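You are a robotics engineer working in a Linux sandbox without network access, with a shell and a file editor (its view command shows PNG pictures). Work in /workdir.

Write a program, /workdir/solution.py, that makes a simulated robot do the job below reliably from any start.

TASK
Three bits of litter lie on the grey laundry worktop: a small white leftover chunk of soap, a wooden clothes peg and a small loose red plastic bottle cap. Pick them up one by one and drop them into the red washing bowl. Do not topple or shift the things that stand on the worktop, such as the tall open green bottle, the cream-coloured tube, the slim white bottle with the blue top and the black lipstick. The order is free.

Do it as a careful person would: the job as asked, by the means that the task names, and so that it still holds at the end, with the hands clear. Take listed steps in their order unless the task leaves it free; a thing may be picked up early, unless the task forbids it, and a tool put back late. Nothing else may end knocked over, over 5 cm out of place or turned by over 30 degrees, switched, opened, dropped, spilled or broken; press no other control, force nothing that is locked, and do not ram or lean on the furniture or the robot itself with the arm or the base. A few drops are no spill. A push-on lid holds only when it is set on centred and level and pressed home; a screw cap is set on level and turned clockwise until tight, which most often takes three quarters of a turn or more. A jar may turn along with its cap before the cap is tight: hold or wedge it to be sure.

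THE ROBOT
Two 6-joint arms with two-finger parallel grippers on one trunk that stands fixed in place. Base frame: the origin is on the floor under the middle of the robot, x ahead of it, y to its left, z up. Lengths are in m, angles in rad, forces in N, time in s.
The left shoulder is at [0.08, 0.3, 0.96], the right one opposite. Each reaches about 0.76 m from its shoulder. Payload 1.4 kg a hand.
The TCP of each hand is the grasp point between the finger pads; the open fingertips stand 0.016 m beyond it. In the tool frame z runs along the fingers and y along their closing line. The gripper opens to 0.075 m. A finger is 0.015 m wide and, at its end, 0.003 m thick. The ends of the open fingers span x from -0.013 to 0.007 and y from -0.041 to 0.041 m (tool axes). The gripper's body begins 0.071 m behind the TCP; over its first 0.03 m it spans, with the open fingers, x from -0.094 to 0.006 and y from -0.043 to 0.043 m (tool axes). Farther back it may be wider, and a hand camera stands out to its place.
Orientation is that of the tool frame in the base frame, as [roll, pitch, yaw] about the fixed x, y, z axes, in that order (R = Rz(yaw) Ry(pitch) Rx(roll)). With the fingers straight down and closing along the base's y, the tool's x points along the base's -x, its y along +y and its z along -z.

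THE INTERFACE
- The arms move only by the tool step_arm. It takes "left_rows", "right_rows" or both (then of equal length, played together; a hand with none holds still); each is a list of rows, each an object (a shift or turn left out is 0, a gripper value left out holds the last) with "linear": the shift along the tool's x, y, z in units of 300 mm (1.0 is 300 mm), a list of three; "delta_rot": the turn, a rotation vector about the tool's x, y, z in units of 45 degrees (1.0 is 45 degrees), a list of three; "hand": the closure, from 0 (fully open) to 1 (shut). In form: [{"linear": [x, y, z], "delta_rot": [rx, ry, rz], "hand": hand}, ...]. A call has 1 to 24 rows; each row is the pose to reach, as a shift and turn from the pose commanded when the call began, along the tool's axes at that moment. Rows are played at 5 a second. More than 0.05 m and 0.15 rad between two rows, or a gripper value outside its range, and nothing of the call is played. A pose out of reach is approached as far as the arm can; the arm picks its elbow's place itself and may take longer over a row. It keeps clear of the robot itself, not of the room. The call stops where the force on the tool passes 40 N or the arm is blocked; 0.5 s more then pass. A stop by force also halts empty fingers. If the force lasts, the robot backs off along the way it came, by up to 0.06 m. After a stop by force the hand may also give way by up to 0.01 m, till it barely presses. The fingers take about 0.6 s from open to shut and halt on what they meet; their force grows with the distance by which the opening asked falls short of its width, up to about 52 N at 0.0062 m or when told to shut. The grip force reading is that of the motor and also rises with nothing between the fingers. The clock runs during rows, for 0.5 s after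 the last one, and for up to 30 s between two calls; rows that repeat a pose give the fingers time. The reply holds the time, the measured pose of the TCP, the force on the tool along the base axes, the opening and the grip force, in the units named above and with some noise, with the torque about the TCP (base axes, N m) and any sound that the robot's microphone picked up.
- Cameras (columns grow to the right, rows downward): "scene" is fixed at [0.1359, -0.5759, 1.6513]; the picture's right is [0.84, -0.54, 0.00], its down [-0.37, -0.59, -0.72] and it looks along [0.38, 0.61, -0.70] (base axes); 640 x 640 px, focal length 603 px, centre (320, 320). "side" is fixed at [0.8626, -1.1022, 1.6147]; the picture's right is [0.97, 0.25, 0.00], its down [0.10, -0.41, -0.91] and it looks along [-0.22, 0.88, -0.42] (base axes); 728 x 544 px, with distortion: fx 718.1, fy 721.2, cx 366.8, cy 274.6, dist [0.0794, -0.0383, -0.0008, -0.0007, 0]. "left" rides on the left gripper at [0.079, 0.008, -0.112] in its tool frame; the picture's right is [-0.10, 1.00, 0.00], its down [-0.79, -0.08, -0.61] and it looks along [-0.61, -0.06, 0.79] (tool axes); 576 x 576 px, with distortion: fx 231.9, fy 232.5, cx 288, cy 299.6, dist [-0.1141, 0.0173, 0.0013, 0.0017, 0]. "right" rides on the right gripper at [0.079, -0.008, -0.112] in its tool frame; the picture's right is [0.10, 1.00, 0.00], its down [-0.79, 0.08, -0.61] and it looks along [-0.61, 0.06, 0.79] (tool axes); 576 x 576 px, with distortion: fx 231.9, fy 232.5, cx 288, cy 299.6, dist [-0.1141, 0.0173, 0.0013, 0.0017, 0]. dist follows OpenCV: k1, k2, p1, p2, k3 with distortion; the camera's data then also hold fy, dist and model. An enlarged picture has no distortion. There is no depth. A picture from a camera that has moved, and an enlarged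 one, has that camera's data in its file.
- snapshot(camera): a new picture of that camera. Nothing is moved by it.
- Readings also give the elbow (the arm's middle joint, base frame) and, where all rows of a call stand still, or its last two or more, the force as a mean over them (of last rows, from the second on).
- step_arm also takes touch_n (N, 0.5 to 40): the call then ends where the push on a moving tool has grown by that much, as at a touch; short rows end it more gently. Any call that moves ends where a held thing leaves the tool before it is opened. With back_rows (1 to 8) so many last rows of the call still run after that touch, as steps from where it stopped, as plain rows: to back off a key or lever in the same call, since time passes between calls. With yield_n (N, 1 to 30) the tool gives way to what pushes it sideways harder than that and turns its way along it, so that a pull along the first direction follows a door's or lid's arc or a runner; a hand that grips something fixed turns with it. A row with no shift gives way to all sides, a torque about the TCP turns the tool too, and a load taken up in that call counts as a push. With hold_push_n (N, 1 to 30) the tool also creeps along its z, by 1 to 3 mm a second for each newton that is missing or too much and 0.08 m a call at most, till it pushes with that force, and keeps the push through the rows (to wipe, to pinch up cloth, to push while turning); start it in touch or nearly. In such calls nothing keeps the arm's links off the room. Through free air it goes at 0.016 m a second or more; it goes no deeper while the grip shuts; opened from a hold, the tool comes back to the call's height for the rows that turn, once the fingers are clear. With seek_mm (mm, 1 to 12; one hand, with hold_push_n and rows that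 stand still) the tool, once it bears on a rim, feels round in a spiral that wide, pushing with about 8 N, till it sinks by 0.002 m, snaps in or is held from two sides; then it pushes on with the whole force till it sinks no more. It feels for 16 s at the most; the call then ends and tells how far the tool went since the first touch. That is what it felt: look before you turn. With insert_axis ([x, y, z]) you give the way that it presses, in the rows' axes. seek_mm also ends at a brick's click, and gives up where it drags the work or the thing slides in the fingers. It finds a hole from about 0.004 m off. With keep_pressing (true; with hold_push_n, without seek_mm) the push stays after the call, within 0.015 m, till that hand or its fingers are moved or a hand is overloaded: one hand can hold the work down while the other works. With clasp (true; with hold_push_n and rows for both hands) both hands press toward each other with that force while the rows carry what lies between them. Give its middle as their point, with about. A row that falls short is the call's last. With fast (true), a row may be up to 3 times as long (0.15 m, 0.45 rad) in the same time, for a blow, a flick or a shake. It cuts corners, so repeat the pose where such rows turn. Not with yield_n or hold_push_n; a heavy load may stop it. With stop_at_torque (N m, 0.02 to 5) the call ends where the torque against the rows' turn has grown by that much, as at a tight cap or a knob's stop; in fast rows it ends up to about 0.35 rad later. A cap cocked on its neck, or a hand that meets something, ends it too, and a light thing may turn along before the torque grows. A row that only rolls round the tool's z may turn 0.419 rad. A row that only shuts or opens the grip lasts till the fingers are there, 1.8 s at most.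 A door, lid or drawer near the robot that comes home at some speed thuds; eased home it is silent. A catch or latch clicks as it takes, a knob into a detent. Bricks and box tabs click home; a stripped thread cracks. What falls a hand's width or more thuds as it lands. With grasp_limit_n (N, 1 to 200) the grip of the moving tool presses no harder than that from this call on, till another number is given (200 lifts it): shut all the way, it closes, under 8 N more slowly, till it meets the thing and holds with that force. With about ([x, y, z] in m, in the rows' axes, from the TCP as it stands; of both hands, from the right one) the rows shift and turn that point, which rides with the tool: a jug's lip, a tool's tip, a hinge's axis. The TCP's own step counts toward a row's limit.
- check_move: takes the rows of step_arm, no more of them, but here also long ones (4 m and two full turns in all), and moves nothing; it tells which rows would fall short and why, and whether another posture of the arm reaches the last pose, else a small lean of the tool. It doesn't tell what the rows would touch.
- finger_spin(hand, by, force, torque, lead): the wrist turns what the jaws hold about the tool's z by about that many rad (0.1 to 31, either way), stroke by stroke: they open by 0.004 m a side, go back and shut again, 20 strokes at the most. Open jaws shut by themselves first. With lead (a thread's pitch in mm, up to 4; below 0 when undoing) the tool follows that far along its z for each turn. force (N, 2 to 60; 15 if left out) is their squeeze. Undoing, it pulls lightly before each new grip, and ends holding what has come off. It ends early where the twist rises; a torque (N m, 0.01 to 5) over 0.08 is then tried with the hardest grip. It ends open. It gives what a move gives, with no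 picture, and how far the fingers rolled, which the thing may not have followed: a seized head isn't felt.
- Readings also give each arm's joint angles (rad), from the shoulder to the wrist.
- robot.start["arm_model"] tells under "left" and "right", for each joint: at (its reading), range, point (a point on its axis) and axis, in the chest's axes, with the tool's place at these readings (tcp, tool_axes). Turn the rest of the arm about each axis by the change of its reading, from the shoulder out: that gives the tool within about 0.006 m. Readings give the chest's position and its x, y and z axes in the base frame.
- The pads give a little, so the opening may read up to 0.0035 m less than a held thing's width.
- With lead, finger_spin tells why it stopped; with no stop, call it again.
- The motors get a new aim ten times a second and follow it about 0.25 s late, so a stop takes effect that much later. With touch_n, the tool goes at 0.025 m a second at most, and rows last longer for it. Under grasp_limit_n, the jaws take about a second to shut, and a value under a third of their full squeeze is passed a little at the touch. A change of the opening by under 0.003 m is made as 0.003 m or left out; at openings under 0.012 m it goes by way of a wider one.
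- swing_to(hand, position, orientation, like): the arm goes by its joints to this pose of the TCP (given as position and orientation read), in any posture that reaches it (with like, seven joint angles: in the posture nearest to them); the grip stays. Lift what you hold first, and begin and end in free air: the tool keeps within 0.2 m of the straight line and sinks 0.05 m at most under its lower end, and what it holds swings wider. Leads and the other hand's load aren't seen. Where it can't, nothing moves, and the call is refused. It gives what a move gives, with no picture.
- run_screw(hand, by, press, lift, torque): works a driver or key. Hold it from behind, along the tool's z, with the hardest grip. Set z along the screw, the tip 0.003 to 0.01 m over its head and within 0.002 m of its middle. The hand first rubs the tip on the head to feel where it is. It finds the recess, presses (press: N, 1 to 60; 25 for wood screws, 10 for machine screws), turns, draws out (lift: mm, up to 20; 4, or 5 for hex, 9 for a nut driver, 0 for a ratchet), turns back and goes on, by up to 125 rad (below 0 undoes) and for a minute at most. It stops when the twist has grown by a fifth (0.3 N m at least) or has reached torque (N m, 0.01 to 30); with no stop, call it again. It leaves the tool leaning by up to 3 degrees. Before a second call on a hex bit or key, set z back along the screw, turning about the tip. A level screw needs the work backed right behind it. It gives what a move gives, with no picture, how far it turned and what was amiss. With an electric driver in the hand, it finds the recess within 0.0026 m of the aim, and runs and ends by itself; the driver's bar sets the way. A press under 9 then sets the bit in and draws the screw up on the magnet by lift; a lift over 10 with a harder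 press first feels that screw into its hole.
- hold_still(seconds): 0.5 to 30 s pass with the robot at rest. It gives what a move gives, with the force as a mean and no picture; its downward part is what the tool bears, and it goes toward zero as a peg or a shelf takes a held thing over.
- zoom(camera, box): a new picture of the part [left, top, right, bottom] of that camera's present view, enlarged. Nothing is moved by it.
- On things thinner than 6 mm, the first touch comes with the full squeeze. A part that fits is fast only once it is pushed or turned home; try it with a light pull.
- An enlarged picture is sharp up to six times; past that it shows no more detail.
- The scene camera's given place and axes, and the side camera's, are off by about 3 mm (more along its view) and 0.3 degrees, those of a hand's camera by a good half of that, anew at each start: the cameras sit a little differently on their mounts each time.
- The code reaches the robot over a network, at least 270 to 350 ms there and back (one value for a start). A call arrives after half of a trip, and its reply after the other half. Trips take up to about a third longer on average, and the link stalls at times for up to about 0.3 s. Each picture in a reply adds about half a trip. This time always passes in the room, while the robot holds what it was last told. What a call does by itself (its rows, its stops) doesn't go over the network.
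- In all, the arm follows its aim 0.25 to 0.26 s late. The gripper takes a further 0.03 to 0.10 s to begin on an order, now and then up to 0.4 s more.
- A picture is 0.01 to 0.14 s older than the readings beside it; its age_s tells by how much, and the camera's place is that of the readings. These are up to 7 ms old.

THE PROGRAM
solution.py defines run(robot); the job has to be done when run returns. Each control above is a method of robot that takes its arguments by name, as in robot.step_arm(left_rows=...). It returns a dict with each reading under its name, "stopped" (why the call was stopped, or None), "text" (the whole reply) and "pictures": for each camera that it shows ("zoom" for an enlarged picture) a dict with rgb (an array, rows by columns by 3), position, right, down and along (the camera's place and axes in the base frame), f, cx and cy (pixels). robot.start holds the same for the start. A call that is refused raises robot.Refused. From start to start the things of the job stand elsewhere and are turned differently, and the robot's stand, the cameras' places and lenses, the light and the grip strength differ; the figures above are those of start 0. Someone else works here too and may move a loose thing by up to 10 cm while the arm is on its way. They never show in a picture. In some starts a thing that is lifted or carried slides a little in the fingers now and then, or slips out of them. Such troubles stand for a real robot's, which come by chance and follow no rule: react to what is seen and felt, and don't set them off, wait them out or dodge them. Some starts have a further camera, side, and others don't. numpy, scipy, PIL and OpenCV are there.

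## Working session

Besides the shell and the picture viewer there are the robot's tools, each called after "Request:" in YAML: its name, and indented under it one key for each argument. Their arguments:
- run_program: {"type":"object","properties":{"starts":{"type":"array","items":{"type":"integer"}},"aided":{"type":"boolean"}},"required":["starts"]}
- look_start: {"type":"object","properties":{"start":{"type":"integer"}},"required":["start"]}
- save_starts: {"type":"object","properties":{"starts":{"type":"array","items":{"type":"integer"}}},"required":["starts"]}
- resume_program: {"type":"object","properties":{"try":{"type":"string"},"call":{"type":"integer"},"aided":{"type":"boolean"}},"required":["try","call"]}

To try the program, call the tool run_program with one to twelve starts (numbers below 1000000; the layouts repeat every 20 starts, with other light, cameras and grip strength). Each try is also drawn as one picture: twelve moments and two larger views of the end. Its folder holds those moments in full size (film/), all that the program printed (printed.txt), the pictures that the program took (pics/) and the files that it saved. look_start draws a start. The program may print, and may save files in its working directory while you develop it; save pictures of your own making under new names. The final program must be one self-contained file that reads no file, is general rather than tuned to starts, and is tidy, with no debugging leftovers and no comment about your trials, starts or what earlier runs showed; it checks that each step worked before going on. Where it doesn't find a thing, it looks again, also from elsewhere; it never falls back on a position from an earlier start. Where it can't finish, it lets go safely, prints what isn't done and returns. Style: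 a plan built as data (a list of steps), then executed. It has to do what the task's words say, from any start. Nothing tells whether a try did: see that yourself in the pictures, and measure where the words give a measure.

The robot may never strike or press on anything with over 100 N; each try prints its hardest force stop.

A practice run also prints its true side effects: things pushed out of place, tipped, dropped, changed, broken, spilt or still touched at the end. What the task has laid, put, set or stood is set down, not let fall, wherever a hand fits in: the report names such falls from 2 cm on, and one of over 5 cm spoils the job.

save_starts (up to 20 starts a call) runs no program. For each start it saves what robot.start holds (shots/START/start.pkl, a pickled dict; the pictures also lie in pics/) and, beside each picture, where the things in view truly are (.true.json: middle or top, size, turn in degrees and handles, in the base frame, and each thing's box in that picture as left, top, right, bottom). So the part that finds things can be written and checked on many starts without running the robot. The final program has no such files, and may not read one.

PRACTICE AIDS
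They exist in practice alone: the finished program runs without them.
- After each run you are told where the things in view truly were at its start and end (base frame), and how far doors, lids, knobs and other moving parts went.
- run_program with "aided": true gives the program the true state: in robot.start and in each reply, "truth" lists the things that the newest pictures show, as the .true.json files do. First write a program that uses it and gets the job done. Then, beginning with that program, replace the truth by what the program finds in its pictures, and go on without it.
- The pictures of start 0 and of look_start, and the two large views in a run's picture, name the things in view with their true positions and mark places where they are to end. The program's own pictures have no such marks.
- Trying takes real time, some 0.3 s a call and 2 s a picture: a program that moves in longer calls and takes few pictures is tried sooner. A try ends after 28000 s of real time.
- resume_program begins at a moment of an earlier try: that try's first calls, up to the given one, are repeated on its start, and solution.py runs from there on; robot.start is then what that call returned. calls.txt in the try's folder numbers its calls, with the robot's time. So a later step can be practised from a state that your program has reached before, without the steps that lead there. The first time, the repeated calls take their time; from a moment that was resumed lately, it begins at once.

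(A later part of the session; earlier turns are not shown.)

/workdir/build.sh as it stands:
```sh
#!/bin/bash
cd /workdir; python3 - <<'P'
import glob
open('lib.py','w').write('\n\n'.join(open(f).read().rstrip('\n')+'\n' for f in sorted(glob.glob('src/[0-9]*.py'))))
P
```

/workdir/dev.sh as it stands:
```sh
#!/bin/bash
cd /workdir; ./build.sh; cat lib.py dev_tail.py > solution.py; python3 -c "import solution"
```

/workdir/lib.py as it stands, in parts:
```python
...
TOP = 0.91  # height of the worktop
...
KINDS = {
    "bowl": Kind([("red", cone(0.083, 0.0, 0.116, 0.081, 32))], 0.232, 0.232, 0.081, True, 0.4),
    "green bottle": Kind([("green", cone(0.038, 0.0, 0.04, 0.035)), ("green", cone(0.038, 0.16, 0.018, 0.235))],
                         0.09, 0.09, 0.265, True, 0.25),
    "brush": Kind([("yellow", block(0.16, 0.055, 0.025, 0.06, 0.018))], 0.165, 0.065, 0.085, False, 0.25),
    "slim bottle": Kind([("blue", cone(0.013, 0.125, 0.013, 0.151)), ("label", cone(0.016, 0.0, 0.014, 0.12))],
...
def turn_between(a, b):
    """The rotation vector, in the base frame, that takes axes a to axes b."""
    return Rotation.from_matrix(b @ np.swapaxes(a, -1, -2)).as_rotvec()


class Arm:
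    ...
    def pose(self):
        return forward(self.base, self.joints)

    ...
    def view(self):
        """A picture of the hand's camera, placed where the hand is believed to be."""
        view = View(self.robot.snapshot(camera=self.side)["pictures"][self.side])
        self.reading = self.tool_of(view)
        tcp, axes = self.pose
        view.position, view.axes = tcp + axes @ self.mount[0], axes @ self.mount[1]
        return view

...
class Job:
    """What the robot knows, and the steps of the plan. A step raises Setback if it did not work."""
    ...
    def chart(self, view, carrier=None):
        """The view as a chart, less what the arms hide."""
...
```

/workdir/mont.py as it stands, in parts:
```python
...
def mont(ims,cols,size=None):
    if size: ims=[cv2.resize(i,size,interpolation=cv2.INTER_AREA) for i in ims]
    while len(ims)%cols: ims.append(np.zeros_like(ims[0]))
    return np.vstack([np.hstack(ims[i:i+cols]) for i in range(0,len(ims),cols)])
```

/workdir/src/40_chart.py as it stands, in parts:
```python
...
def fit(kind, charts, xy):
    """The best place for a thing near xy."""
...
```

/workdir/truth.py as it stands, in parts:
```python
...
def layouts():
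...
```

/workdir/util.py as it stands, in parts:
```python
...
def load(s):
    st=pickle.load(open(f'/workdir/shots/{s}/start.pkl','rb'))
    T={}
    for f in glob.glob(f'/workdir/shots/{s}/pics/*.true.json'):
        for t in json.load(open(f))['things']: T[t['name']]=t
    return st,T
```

View /workdir/runs/006_start0/film.png

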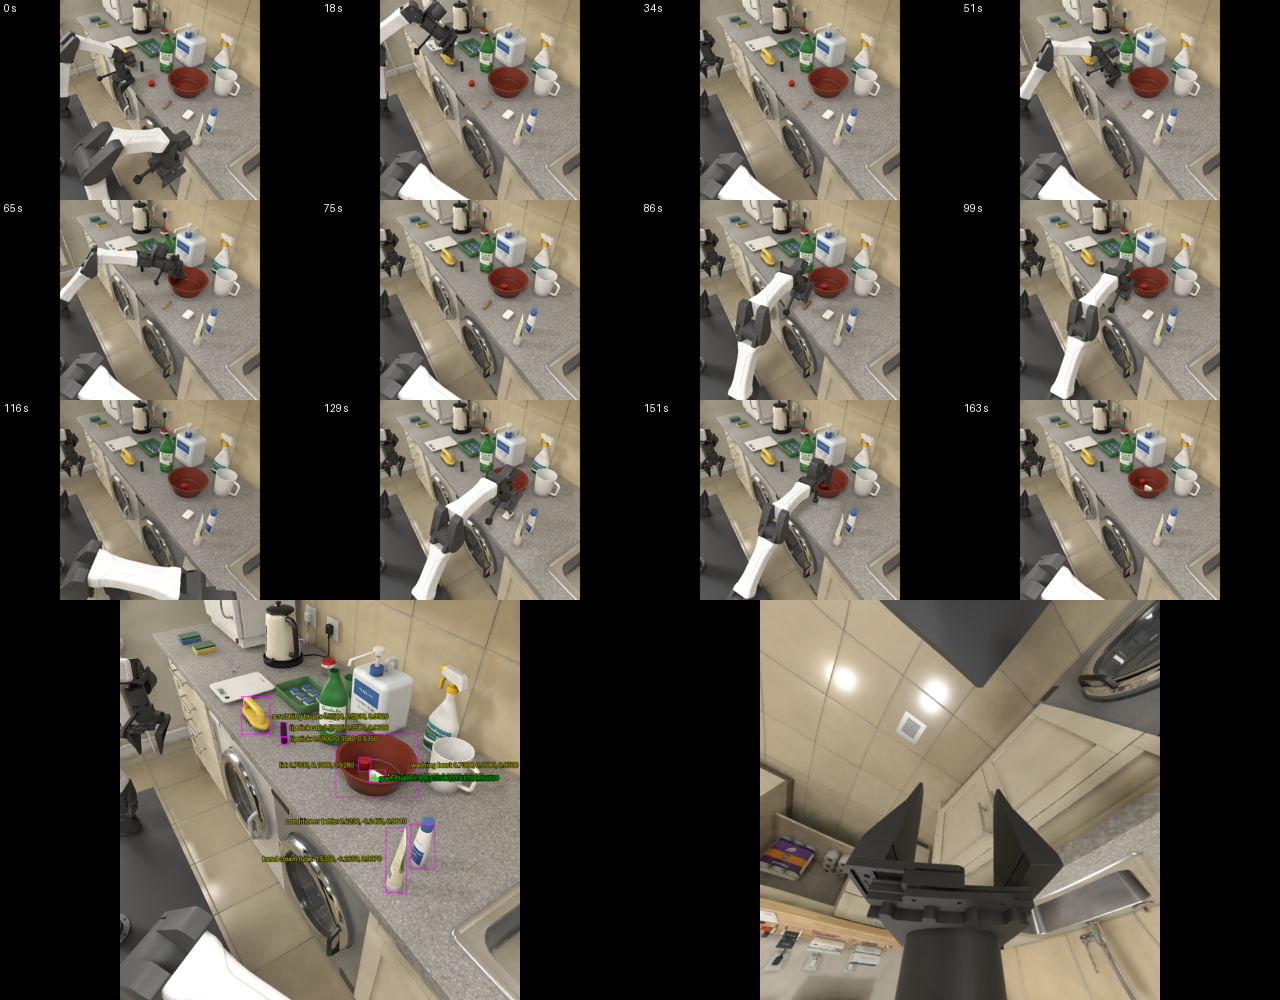

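```bash
cd /workdir; cat runs/006_start0/printed.txt; ls runs/006_start0/pics runs/006_start0/film; ls runs; cat util.py truth.py mont.py
```

```text
   reg True h 705.0 d [-3.9, 1.9, 2.1] [0.3, -0.2, -0.4]
   see2 e0.466 bowl(732,64,0|0.80) gree(734,290,0|0.37) brus(561,517,87|0.54) slim(623,-238,0|0.42) tube(536,-264,177|0.47) lips(593,370,0|0.66) cap(573,207,0|0.68) peg(557,14,24|0.51) soap(604,-106,21|0.66)
   reg True h 296.0 d [-7.0, 4.5, 4.7] [-3.2, -4.1, 0.3]
   reg True h 296.0 d [1.4, 7.2, 0.8] [-1.9, -0.9, 0.8]
   see4 e0.466 bowl(732,65,0|0.84) gree(735,295,0|0.40) brus(564,517,85|0.60) slim(624,-237,0|0.48) tube(536,-260,47|0.59) lips(594,370,0|0.74) cap(573,207,0|0.78) peg(557,14,24|0.58) soap(605,-106,19|0.74)
choose cap t34 left tcp [192.0, 498.0, 950.0] lean 0 gap 75.1 cost 0.2
   reg True h 160.0 d [-5.5, 5.6, -7.2] [0.2, 0.2, 0.2]
   see~3 e0.466 bowl(732,64,0|0.81) gree(735,295,0|0.40) brus(560,510,95|0.42) slim(624,-238,0|0.44) tube(536,-264,177|0.48) lips(594,368,0|0.67) cap(573,207,0|0.76) peg(557,14,24|0.59) soap(605,-106,19|0.67)
   sight cap [573.0, 207.0] 0.0 0.77
approach cap t41 left tcp [528.0, 237.0, 999.0] lean 27 gap 61.9 cost 0.2
   reg True h 124.0 d [-1.5, -0.3, -1.9] [0.0, -0.1, -0.1]
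   sight cap [572.0, 207.0] 0.0 0.77
   settle [1.8, 0.8, -3.2] -> [1.8, 0.8, -3.2] rot [0.0, -0.3, -0.7] lead [2.7, -1.8, -3.6]
   settle [-2.1, 1.5, -3.6] -> [-1.7, 0.4, -0.7] rot [-0.2, -0.4, 0.1] lead [-1.3, 0.2, -7.5]
descend cap t52 left tcp [572.0, 208.0, 930.0] lean 28 gap 61.9 
grip cap t55 left tcp [572.0, 207.0, 930.0] lean 28 gap 34.4 
lift cap t57 left tcp [572.0, 207.0, 963.0] lean 28 gap 34.4 
   reg True h 113.0 d [-3.4, -0.5, -2.6] [0.0, -0.0, -0.0]
   see~3 e0.466 bowl(732,64,0|0.83) gree(736,290,0|0.40) brus(551,448,69|0.31) slim(624,-238,0|0.44) tube(536,-264,178|0.47) lips(593,369,0|0.43) peg(557,14,24|0.60) soap(605,-107,19|0.65)
   reg True h 85.0 d [-3.2, 1.0, -0.8] [-0.3, 0.5, -1.0]
   see~3 e0.466 bowl(732,65,0|0.80) slim(622,-239,0|0.44) tube(536,-264,178|0.47) peg(557,14,24|0.51) soap(604,-106,17|0.66)
carry cap t65 left tcp [693.0, 74.0, 1026.0] lean 68 gap 34.4 
   !! 69.0 None ['heard: thud']
release cap t69 left tcp [694.0, 74.0, 1020.0] lean 68 gap 62.5 
   see2 e0.466 bowl(732,64,0|0.82) gree(734,290,0|0.37) brus(561,517,87|0.54) slim(623,-238,0|0.42) tube(536,-264,178|0.47) lips(593,370,0|0.66) peg(557,14,24|0.51) soap(604,-106,21|0.66)
confirm cap t75 left tcp [192.0, 499.0, 950.0] lean 0 gap 62.5 
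The cap is in the bowl.
locate peg t75 left tcp [192.0, 499.0, 950.0] lean 0 gap 62.5 
choose peg t75 right tcp [189.0, -500.0, 949.0] lean 0 gap 75.1 cost 0.4
   reg True h 133.0 d [5.8, -0.7, -1.3] [-0.2, 0.1, 0.0]
   see~3 e0.466 bowl(732,65,0|0.82) gree(735,296,0|0.37) brus(561,517,87|0.54) slim(623,-239,0|0.43) tube(535,-261,48|0.54) lips(593,368,0|0.48) peg(555,13,22|0.49) soap(605,-105,16|0.70)
   sight peg [555.0, 13.0] 24.0 0.46
approach peg t84 right tcp [507.0, -14.0, 997.0] lean 36 gap 38.0 cost 0.4
   reg True h 101.0 d [0.2, -0.2, 0.1] [-0.0, 0.0, 0.0]
   sight peg [555.0, 13.0] 24.0 0.46
   settle [1.2, 0.2, -6.9] -> [1.2, 0.2, -6.9] rot [0.1, -0.4, 0.2] lead [1.3, 1.8, -6.5]
   settle [1.5, -2.0, 1.1] -> [1.5, -2.0, 1.1] rot [-0.2, 0.0, 0.0] lead [2.8, -0.2, -5.4]
descend peg t93 right tcp [546.0, 12.0, 926.0] lean 36 gap 38.0 
grip peg t96 right tcp [549.0, 13.0, 927.0] lean 36 gap 11.2 
lift peg t98 right tcp [549.0, 14.0, 966.0] lean 37 gap 11.2 
   reg True h 98.0 d [0.3, 1.6, -0.1] [-0.0, -0.0, 0.2]
   see~3 e0.466 bowl(732,65,0|0.81) gree(735,289,0|0.34) brus(561,517,85|0.54) slim(624,-238,0|0.46) tube(537,-265,168|0.46) lips(594,368,0|0.63) soap(605,-106,17|0.70)
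   reg True h 75.0 d [1.1, -0.8, 1.9] [-0.5, -0.0, 0.0]
   see~3 e0.466 bowl(732,66,0|0.77) gree(737,302,0|0.32) brus(560,515,85|0.56) slim(622,-239,0|0.47) tube(536,-264,177|0.46) lips(594,370,0|0.66) soap(605,-107,19|0.67)
carry peg t106 right tcp [693.0, 48.0, 1027.0] lean 72 gap 11.2 
release peg t110 right tcp [693.0, 49.0, 1025.0] lean 72 gap 38.2 
   see2 e0.466 bowl(732,64,0|0.82) gree(734,290,0|0.38) brus(561,517,87|0.54) slim(623,-238,0|0.42) tube(537,-265,168|0.46) lips(593,370,0|0.66) soap(604,-106,21|0.66)
confirm peg t118 right tcp [191.0, -499.0, 949.0] lean 0 gap 38.2 
The peg is in the bowl.
locate soap t118 right tcp [191.0, -499.0, 949.0] lean 0 gap 38.2 
choose soap t118 right tcp [191.0, -499.0, 949.0] lean 0 gap 38.2 cost 0.3
   reg True h 146.0 d [-1.5, -0.1, -1.2] [0.3, -0.2, -0.2]
   see~3 e0.466 bowl(732,65,0|0.73) gree(734,295,0|0.36) brus(561,516,85|0.54) slim(621,-240,0|0.46) tube(535,-261,47|0.55) lips(593,370,0|0.66) soap(607,-105,19|0.63)
   sight soap [607.0, -105.0] 19.0 0.68
approach soap t127 right tcp [555.0, -125.0, 1003.0] lean 32 gap 66.2 cost 0.3
   reg True h 111.0 d [0.1, -1.6, -0.7] [0.1, -0.0, -0.2]
   sight soap [607.0, -105.0] 17.0 0.56
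   settle [2.9, 3.0, -4.0] -> [2.9, 3.0, -4.0] rot [0.6, 0.1, -0.1] lead [2.2, 1.2, -4.5]
   settle [0.1, 0.6, 0.0] -> [0.1, 0.6, 0.0] rot [-0.1, 0.2, -0.5] lead [2.3, 1.9, -4.5]
descend soap t136 right tcp [602.0, -107.0, 928.0] lean 32 gap 66.2 
grip soap t139 right tcp [605.0, -107.0, 928.0] lean 32 gap 39.4 
lift soap t141 right tcp [594.0, -111.0, 949.0] lean 31 gap 39.4 
   reg True h 95.0 d [-0.2, 0.1, -1.3] [-0.1, 0.1, -0.0]
   see~3 e0.466 bowl(731,63,0|0.73) gree(734,290,0|0.38) brus(561,516,85|0.54) slim(626,-238,0|0.49) tube(537,-265,170|0.51) lips(593,370,0|0.67)
   reg False h 71.0 d [0.0, 0.0, 0.0] [0.0, 0.0, 0.0]
   reg False h 71.0 d [0.0, 0.0, 0.0] [0.0, 0.0, 0.0]
   see~3 e0.466 bowl(732,66,0|0.75) gree(736,300,0|0.34) brus(560,515,85|0.55) slim(624,-238,0|0.48) tube(535,-260,47|0.52) lips(594,370,0|0.66)
carry soap t150 right tcp [696.0, 41.0, 1030.0] lean 76 gap 39.4 
release soap t154 right tcp [697.0, 42.0, 1030.0] lean 76 gap 65.5 
   see2 e0.466 bowl(731,64,0|0.80) gree(734,290,0|0.37) brus(561,516,85|0.54) slim(624,-238,0|0.44) tube(537,-264,168|0.46) lips(593,370,0|0.66)
confirm soap t162 right tcp [193.0, -501.0, 952.0] lean 1 gap 65.5 
The soap is in the bowl.
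runs/006_start0/film:
00_0s.png
01_18s.png
02_34s.png
03_51s.png
04_65s.png
05_75s.png
06_86s.png
07_99s.png
08_116s.png
09_129s.png
10_151s.png
11_163s.png

runs/006_start0/pics:
000_left.json
000_left.png
000_right.json
000_right.png
000_scene.json
000_scene.png
000_side.json
000_side.png
006_scene.json
006_scene.png
007_side.json
007_side.png
010_left.json
010_left.png
015_right.json
015_right.png
020_left.json
020_left.png
021_scene.json
021_scene.png
022_side.json
022_side.png
024_left.json
024_left.png
031_left.json
031_left.png
032_scene.json
032_scene.png
033_side.json
033_side.png
036_left.json
036_left.png
037_scene.json
037_scene.png
038_side.json
038_side.png
042_scene.json
042_scene.png
043_side.json
043_side.png
047_right.json
047_right.png
048_scene.json
048_scene.png
049_side.json
049_side.png
051_right.json
051_right.png
056_right.json
056_right.png
058_scene.json
058_scene.png
059_side.json
059_side.png
062_right.json
062_right.png
063_scene.json
063_scene.png
064_side.json
064_side.png
069_scene.json
069_scene.png
070_side.json
070_side.png
074_right.json
074_right.png
075_scene.json
075_scene.png
076_side.json
076_side.png
078_right.json
078_right.png
083_right.json
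083_right.png
084_scene.json
084_scene.png
085_side.json
085_side.png
087_right.json
087_right.png
088_scene.json
088_scene.png
089_side.json
089_side.png
094_scene.json
094_scene.png
095_side.json
095_side.png
004_start0
005_start5
005_start9
006_start0
import json,pickle,glob,os,numpy as np
def starts(): return sorted(int(os.path.basename(d)) for d in glob.glob('/workdir/shots/*'))
def load(s):
    st=pickle.load(open(f'/workdir/shots/{s}/start.pkl','rb'))
    T={}
    for f in glob.glob(f'/workdir/shots/{s}/pics/*.true.json'):
        for t in json.load(open(f))['things']: T[t['name']]=t
    return st,T
from util import *
NAMES={'bowl':'washing bowl','green bottle':'toilet cleaner bottle','brush':'scrubbing brush','slim bottle':'conditioner bottle','tube':'hand cream tube','lipstick':'lipstick cap','cap':'lid','peg':'clothes peg','soap':'bar of soap'}
def layouts():
    if os.path.exists('/tmp/lay.pkl'): return pickle.load(open('/tmp/lay.pkl','rb'))
    L={l:{} for l in range(20)}
    for s in starts():
        for f in glob.glob(f'/workdir/shots/{s}/pics/*.true.json'):
            for t in json.load(open(f))['things']: L[s%20][t['name']]=t
    for f in glob.glob('/workdir/runs/005*/log.pkl'):
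        for _,r in pickle.load(open(f,'rb')):
            for t in r.get('truth',[]): L[int(f.split('start')[1].split('/')[0])%20].setdefault(t['name'],t)
    pickle.dump(L,open('/tmp/lay.pkl','wb')); return L
import cv2,numpy as np,sys
def mont(ims,cols,size=None):
    if size: ims=[cv2.resize(i,size,interpolation=cv2.INTER_AREA) for i in ims]
    while len(ims)%cols: ims.append(np.zeros_like(ims[0]))
    return np.vstack([np.hstack(ims[i:i+cols]) for i in range(0,len(ims),cols)])
```

```bash
cd /workdir; python3 - <<'P'
import cv2,numpy as np,json
from mont import mont
ims=[]
for f,box in (('069_scene',(330,190,490,350)),('070_side',None),('094_scene',(330,190,490,350)),('095_side',None)):
    im=cv2.imread(f'runs/006_start0/pics/{f}.png'); c=json.load(open(f'runs/006_start0/pics/{f}.json'))
    P=np.array([0.73,0.058,0.95])-c['position']; u=c['f']*(P@c['right'])/(P@c['along'])+c['cx']; v=c['f']*(P@c['down'])/(P@c['along'])+c['cy']
    u,v=int(u),int(v); ims.append(cv2.resize(im[v-75:v+75,u-75:u+75],(400,400),interpolation=cv2.INTER_CUBIC))
cv2.imwrite('/tmp/m.png',mont(ims,4))
from truth import *
L=layouts()
names=set(n for l in L.values() for n in l)
print(names)
P
find /workdir -name log.pkl | head; cat runs/006_start0/calls.txt | head -30
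```

```text
{'laundry liquid can', 'lipstick cap', 'laundry liquid pump', 'washing bowl', 'tumble dryer power button', 'clothes peg', 'hand cream tube', 'scrubbing brush', 'tumble dryer program dial', 'kitchen scale tare button', 'washing machine power button', 'conditioner bottle', 'lipstick', 'washing machine program dial', 'laundry tablet', 'bar of soap', 'lid', 'water jug', 'tumble dryer start button', 'toilet cleaner bottle', 'conditioner flip lid', 'washing machine start button', 'tumble dryer water tank'}
/workdir/runs/005_start9/log.pkl
/workdir/runs/005_start5/log.pkl
/workdir/runs/004_start0/log.pkl
1 2.6 s step_arm
2 4.2 s step_arm
3 7.3 s step_arm
4 10.3 s step_arm
5 10.7 s snapshot
6 11.1 s snapshot
7 17.8 s step_arm
8 18.1 s snapshot
9 23.3 s step_arm
10 28.9 s step_arm
11 29.2 s snapshot
12 34.4 s step_arm
13 41.2 s step_arm
14 41.6 s snapshot
15 42.8 s snapshot
16 43.3 s snapshot
17 46.7 s step_arm
18 47.0 s snapshot
19 50.6 s step_arm
20 52.0 s step_arm
21 54.6 s step_arm
22 56.8 s step_arm
23 57.1 s snapshot
24 58.2 s snapshot
25 58.6 s snapshot
26 65.0 s step_arm
27 65.3 s snapshot
28 66.0 s snapshot
29 66.5 s snapshot
30 69.0 s step_arm
```

View /tmp/m.png

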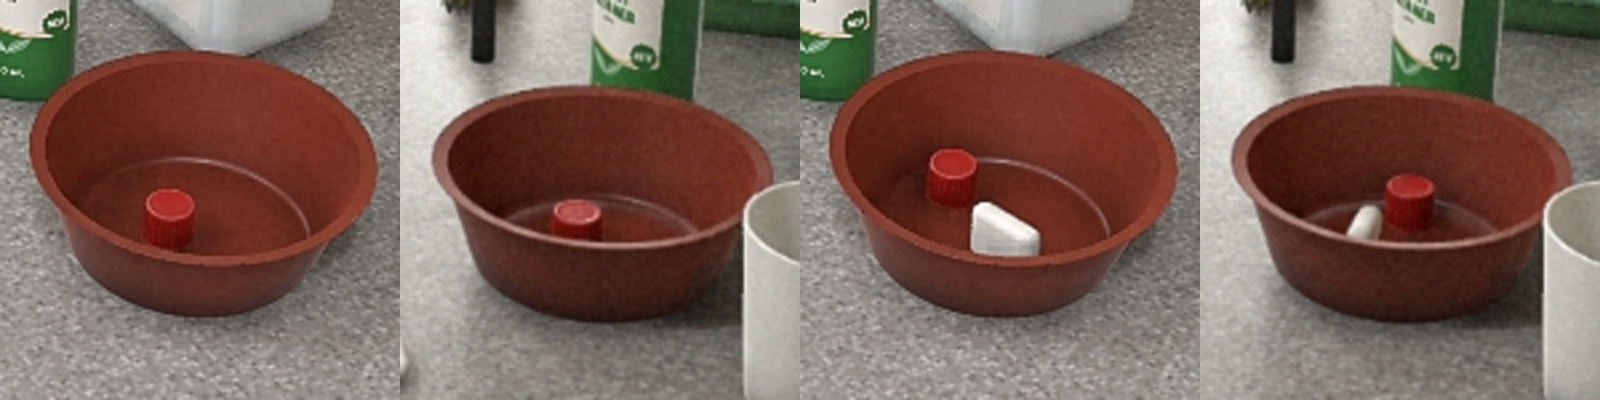

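```bash
cd /workdir; cat > dev_tail.py <<'P'


# ======== development wrapper
import pickle as _pk, traceback as _tb
_core_run = run
_D = []
_T = [0, 0]
def _p(*a): _D.append('[%d] ' % _T[1] + ' '.join(str(x) for x in a))
def _strip(r):
    r = dict(r)
    if 'pictures' in r: r['pictures'] = {k: {a: b for a, b in v.items() if a != 'rgb'} for k, v in r['pictures'].items()}
    return r
_SHORT = {'washing bowl': 'bowl', 'toilet cleaner bottle': 'gree', 'scrubbing brush': 'brus', 'conditioner bottle': 'slim', 'hand cream tube': 'tube', 'lipstick': 'lips', 'lid': 'cap', 'clothes peg': 'peg', 'bar of soap': 'soap', 'water jug': 'jug'}
_last = {}
def _truth(r):
    for t in r.get('truth') or []:
        n = _SHORT.get(t['name'])
        if n:
            p = np.array(t.get('middle', t.get('top')))
            if n not in _last or np.linalg.norm(p - _last[n]) > 0.0025:
                _p('      TRUTH', n, _r(p, n=0), t.get('turn_deg', t.get('turn')), '' if n not in _last else 'moved %.0f' % (1000 * np.linalg.norm(p - _last[n]))); _last[n] = p
class _Rec:
    def __init__(s, robot):
        s.r = robot; s.start = robot.start; s.Refused = robot.Refused; s.log = [('start', {}, _strip(robot.start))]; _truth(robot.start)
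    def __getattr__(s, n):
        def call(**k):
            out = getattr(s.r, n)(**k); s.log.append((n, k, _strip(out))); _T[1] += 1
            _truth(out)
            if n == 'step_arm':
                _T[0] = out['time_s']
                x = [l for l in out['text'].split('\n') if 'reach' in l or 'sound' in l or 'hear' in l or 'thud' in l]
                if out['stopped'] or x: _p('   !!', out['time_s'], out['stopped'], x)
            return out
        return call
def _r(v, k=1000, n=1): return np.round(np.asarray(v) * k, n).tolist()
_reg = register
def register(view, ref, edge, doubt):
    p, R = view.position, view.axes; ok = _reg(view, ref, edge, doubt)
    _p('   reg', ok, 'h', _r(p[2] - TOP, n=0), 'd', _r(view.position - p), _r(turn_between(R, view.axes), 57.3)); return ok
_ft = find_things
def find_things(charts, edge, names, near=None):
    f = _ft(charts, edge, names, near)
    _p('   see%s%d e%.3f' % ('~' if near else '', len(charts), edge), ' '.join('%s(%.0f,%.0f,%.0f|%.2f)' % (n[:4], *(1000 * p.xy), np.degrees(p.yaw) % 180, p.score) for n, p in f.items())); return f
_sight = Job.sight
def _s(self, name, chart):
    chart.hidden = chart.unseen.copy(); p = fit(KINDS[name], [chart], self.things[name].xy)
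    _p('   sight', name, _r(p.xy), _r(p.yaw, 57.3, 0), round(float(p.score), 2)); return _sight(self, name, chart)
Job.sight = _s
_settle = Job.settle
def _st(arm, tcp, axes, tol, tries=3):
    m0 = tcp - arm.pose[0]; m = _settle(arm, tcp, axes, tol, tries); _p('   settle', _r(m0), '->', _r(m), 'rot', _r(turn_between(axes, arm.pose[1]), 57.3), 'lead', _r(arm.aim[0] - arm.reading[0])); return m
Job.settle = staticmethod(_st)
def _step(f):
    def g(job, name):
        try: f(job, name)
        except Setback as e: _p('SETBACK', e); raise
        finally:
            if job.grasp:
                a = job.grasp.arm; p, R = a.pose
                _p('%s %s t%.0f %s tcp %s lean %.0f gap %.1f' % (f.__name__, name, _T[0], a.side, _r(p, n=0), np.degrees(np.arccos(-R[2, 2])), 1000 * a.gap), 'cost %.1f' % job.grasp.cost if f.__name__ in ('choose', 'approach') else '')
    return g
STEPS = tuple(_step(f) for f in STEPS)
def run(robot):
    rec = _Rec(robot)
    try: _core_run(rec)
    except Exception: print(_tb.format_exc()); raise
    finally:
        open(getattr(robot, 'replay', 'debug.txt'), 'w').write('\n'.join(_D) + '\n')
        if not hasattr(robot, 'replay'): _pk.dump(rec.log, open('log.pkl', 'wb'))
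P
./dev.sh; python3 - <<'P'
from truth import *
L=layouts()
print(L[0]['clothes peg']); 
for l in range(20): print(l,[ (n[:6],np.round(L[l][n].get('middle',L[l][n].get('top')),2).tolist()) for n in ('washing bowl','water jug','toilet cleaner bottle','laundry liquid can') if n in L[l]])
print(L[0].get('water jug'))
P
```

```text
{'name': 'clothes peg', 'centre': [0.555, 0.006, 0.915], 'size': [0.072, 0.012, 0.01], 'yaw': -157.0, 'tilt': 0, 'foot_top_z': [0.91, 0.92], 'box': [20, 396, 87, 430]}Traceback (most recent call last):
  File "<stdin>", line 4, in <module>
    return _wrapfunc(a, 'round', decimals=decimals, out=out)
    return _wrapit(obj, method, *args, **kwds)
    result = getattr(arr, method)(*args, **kwds)
TypeError: unsupported operand type(s) for *: 'NoneType' and 'float'
```

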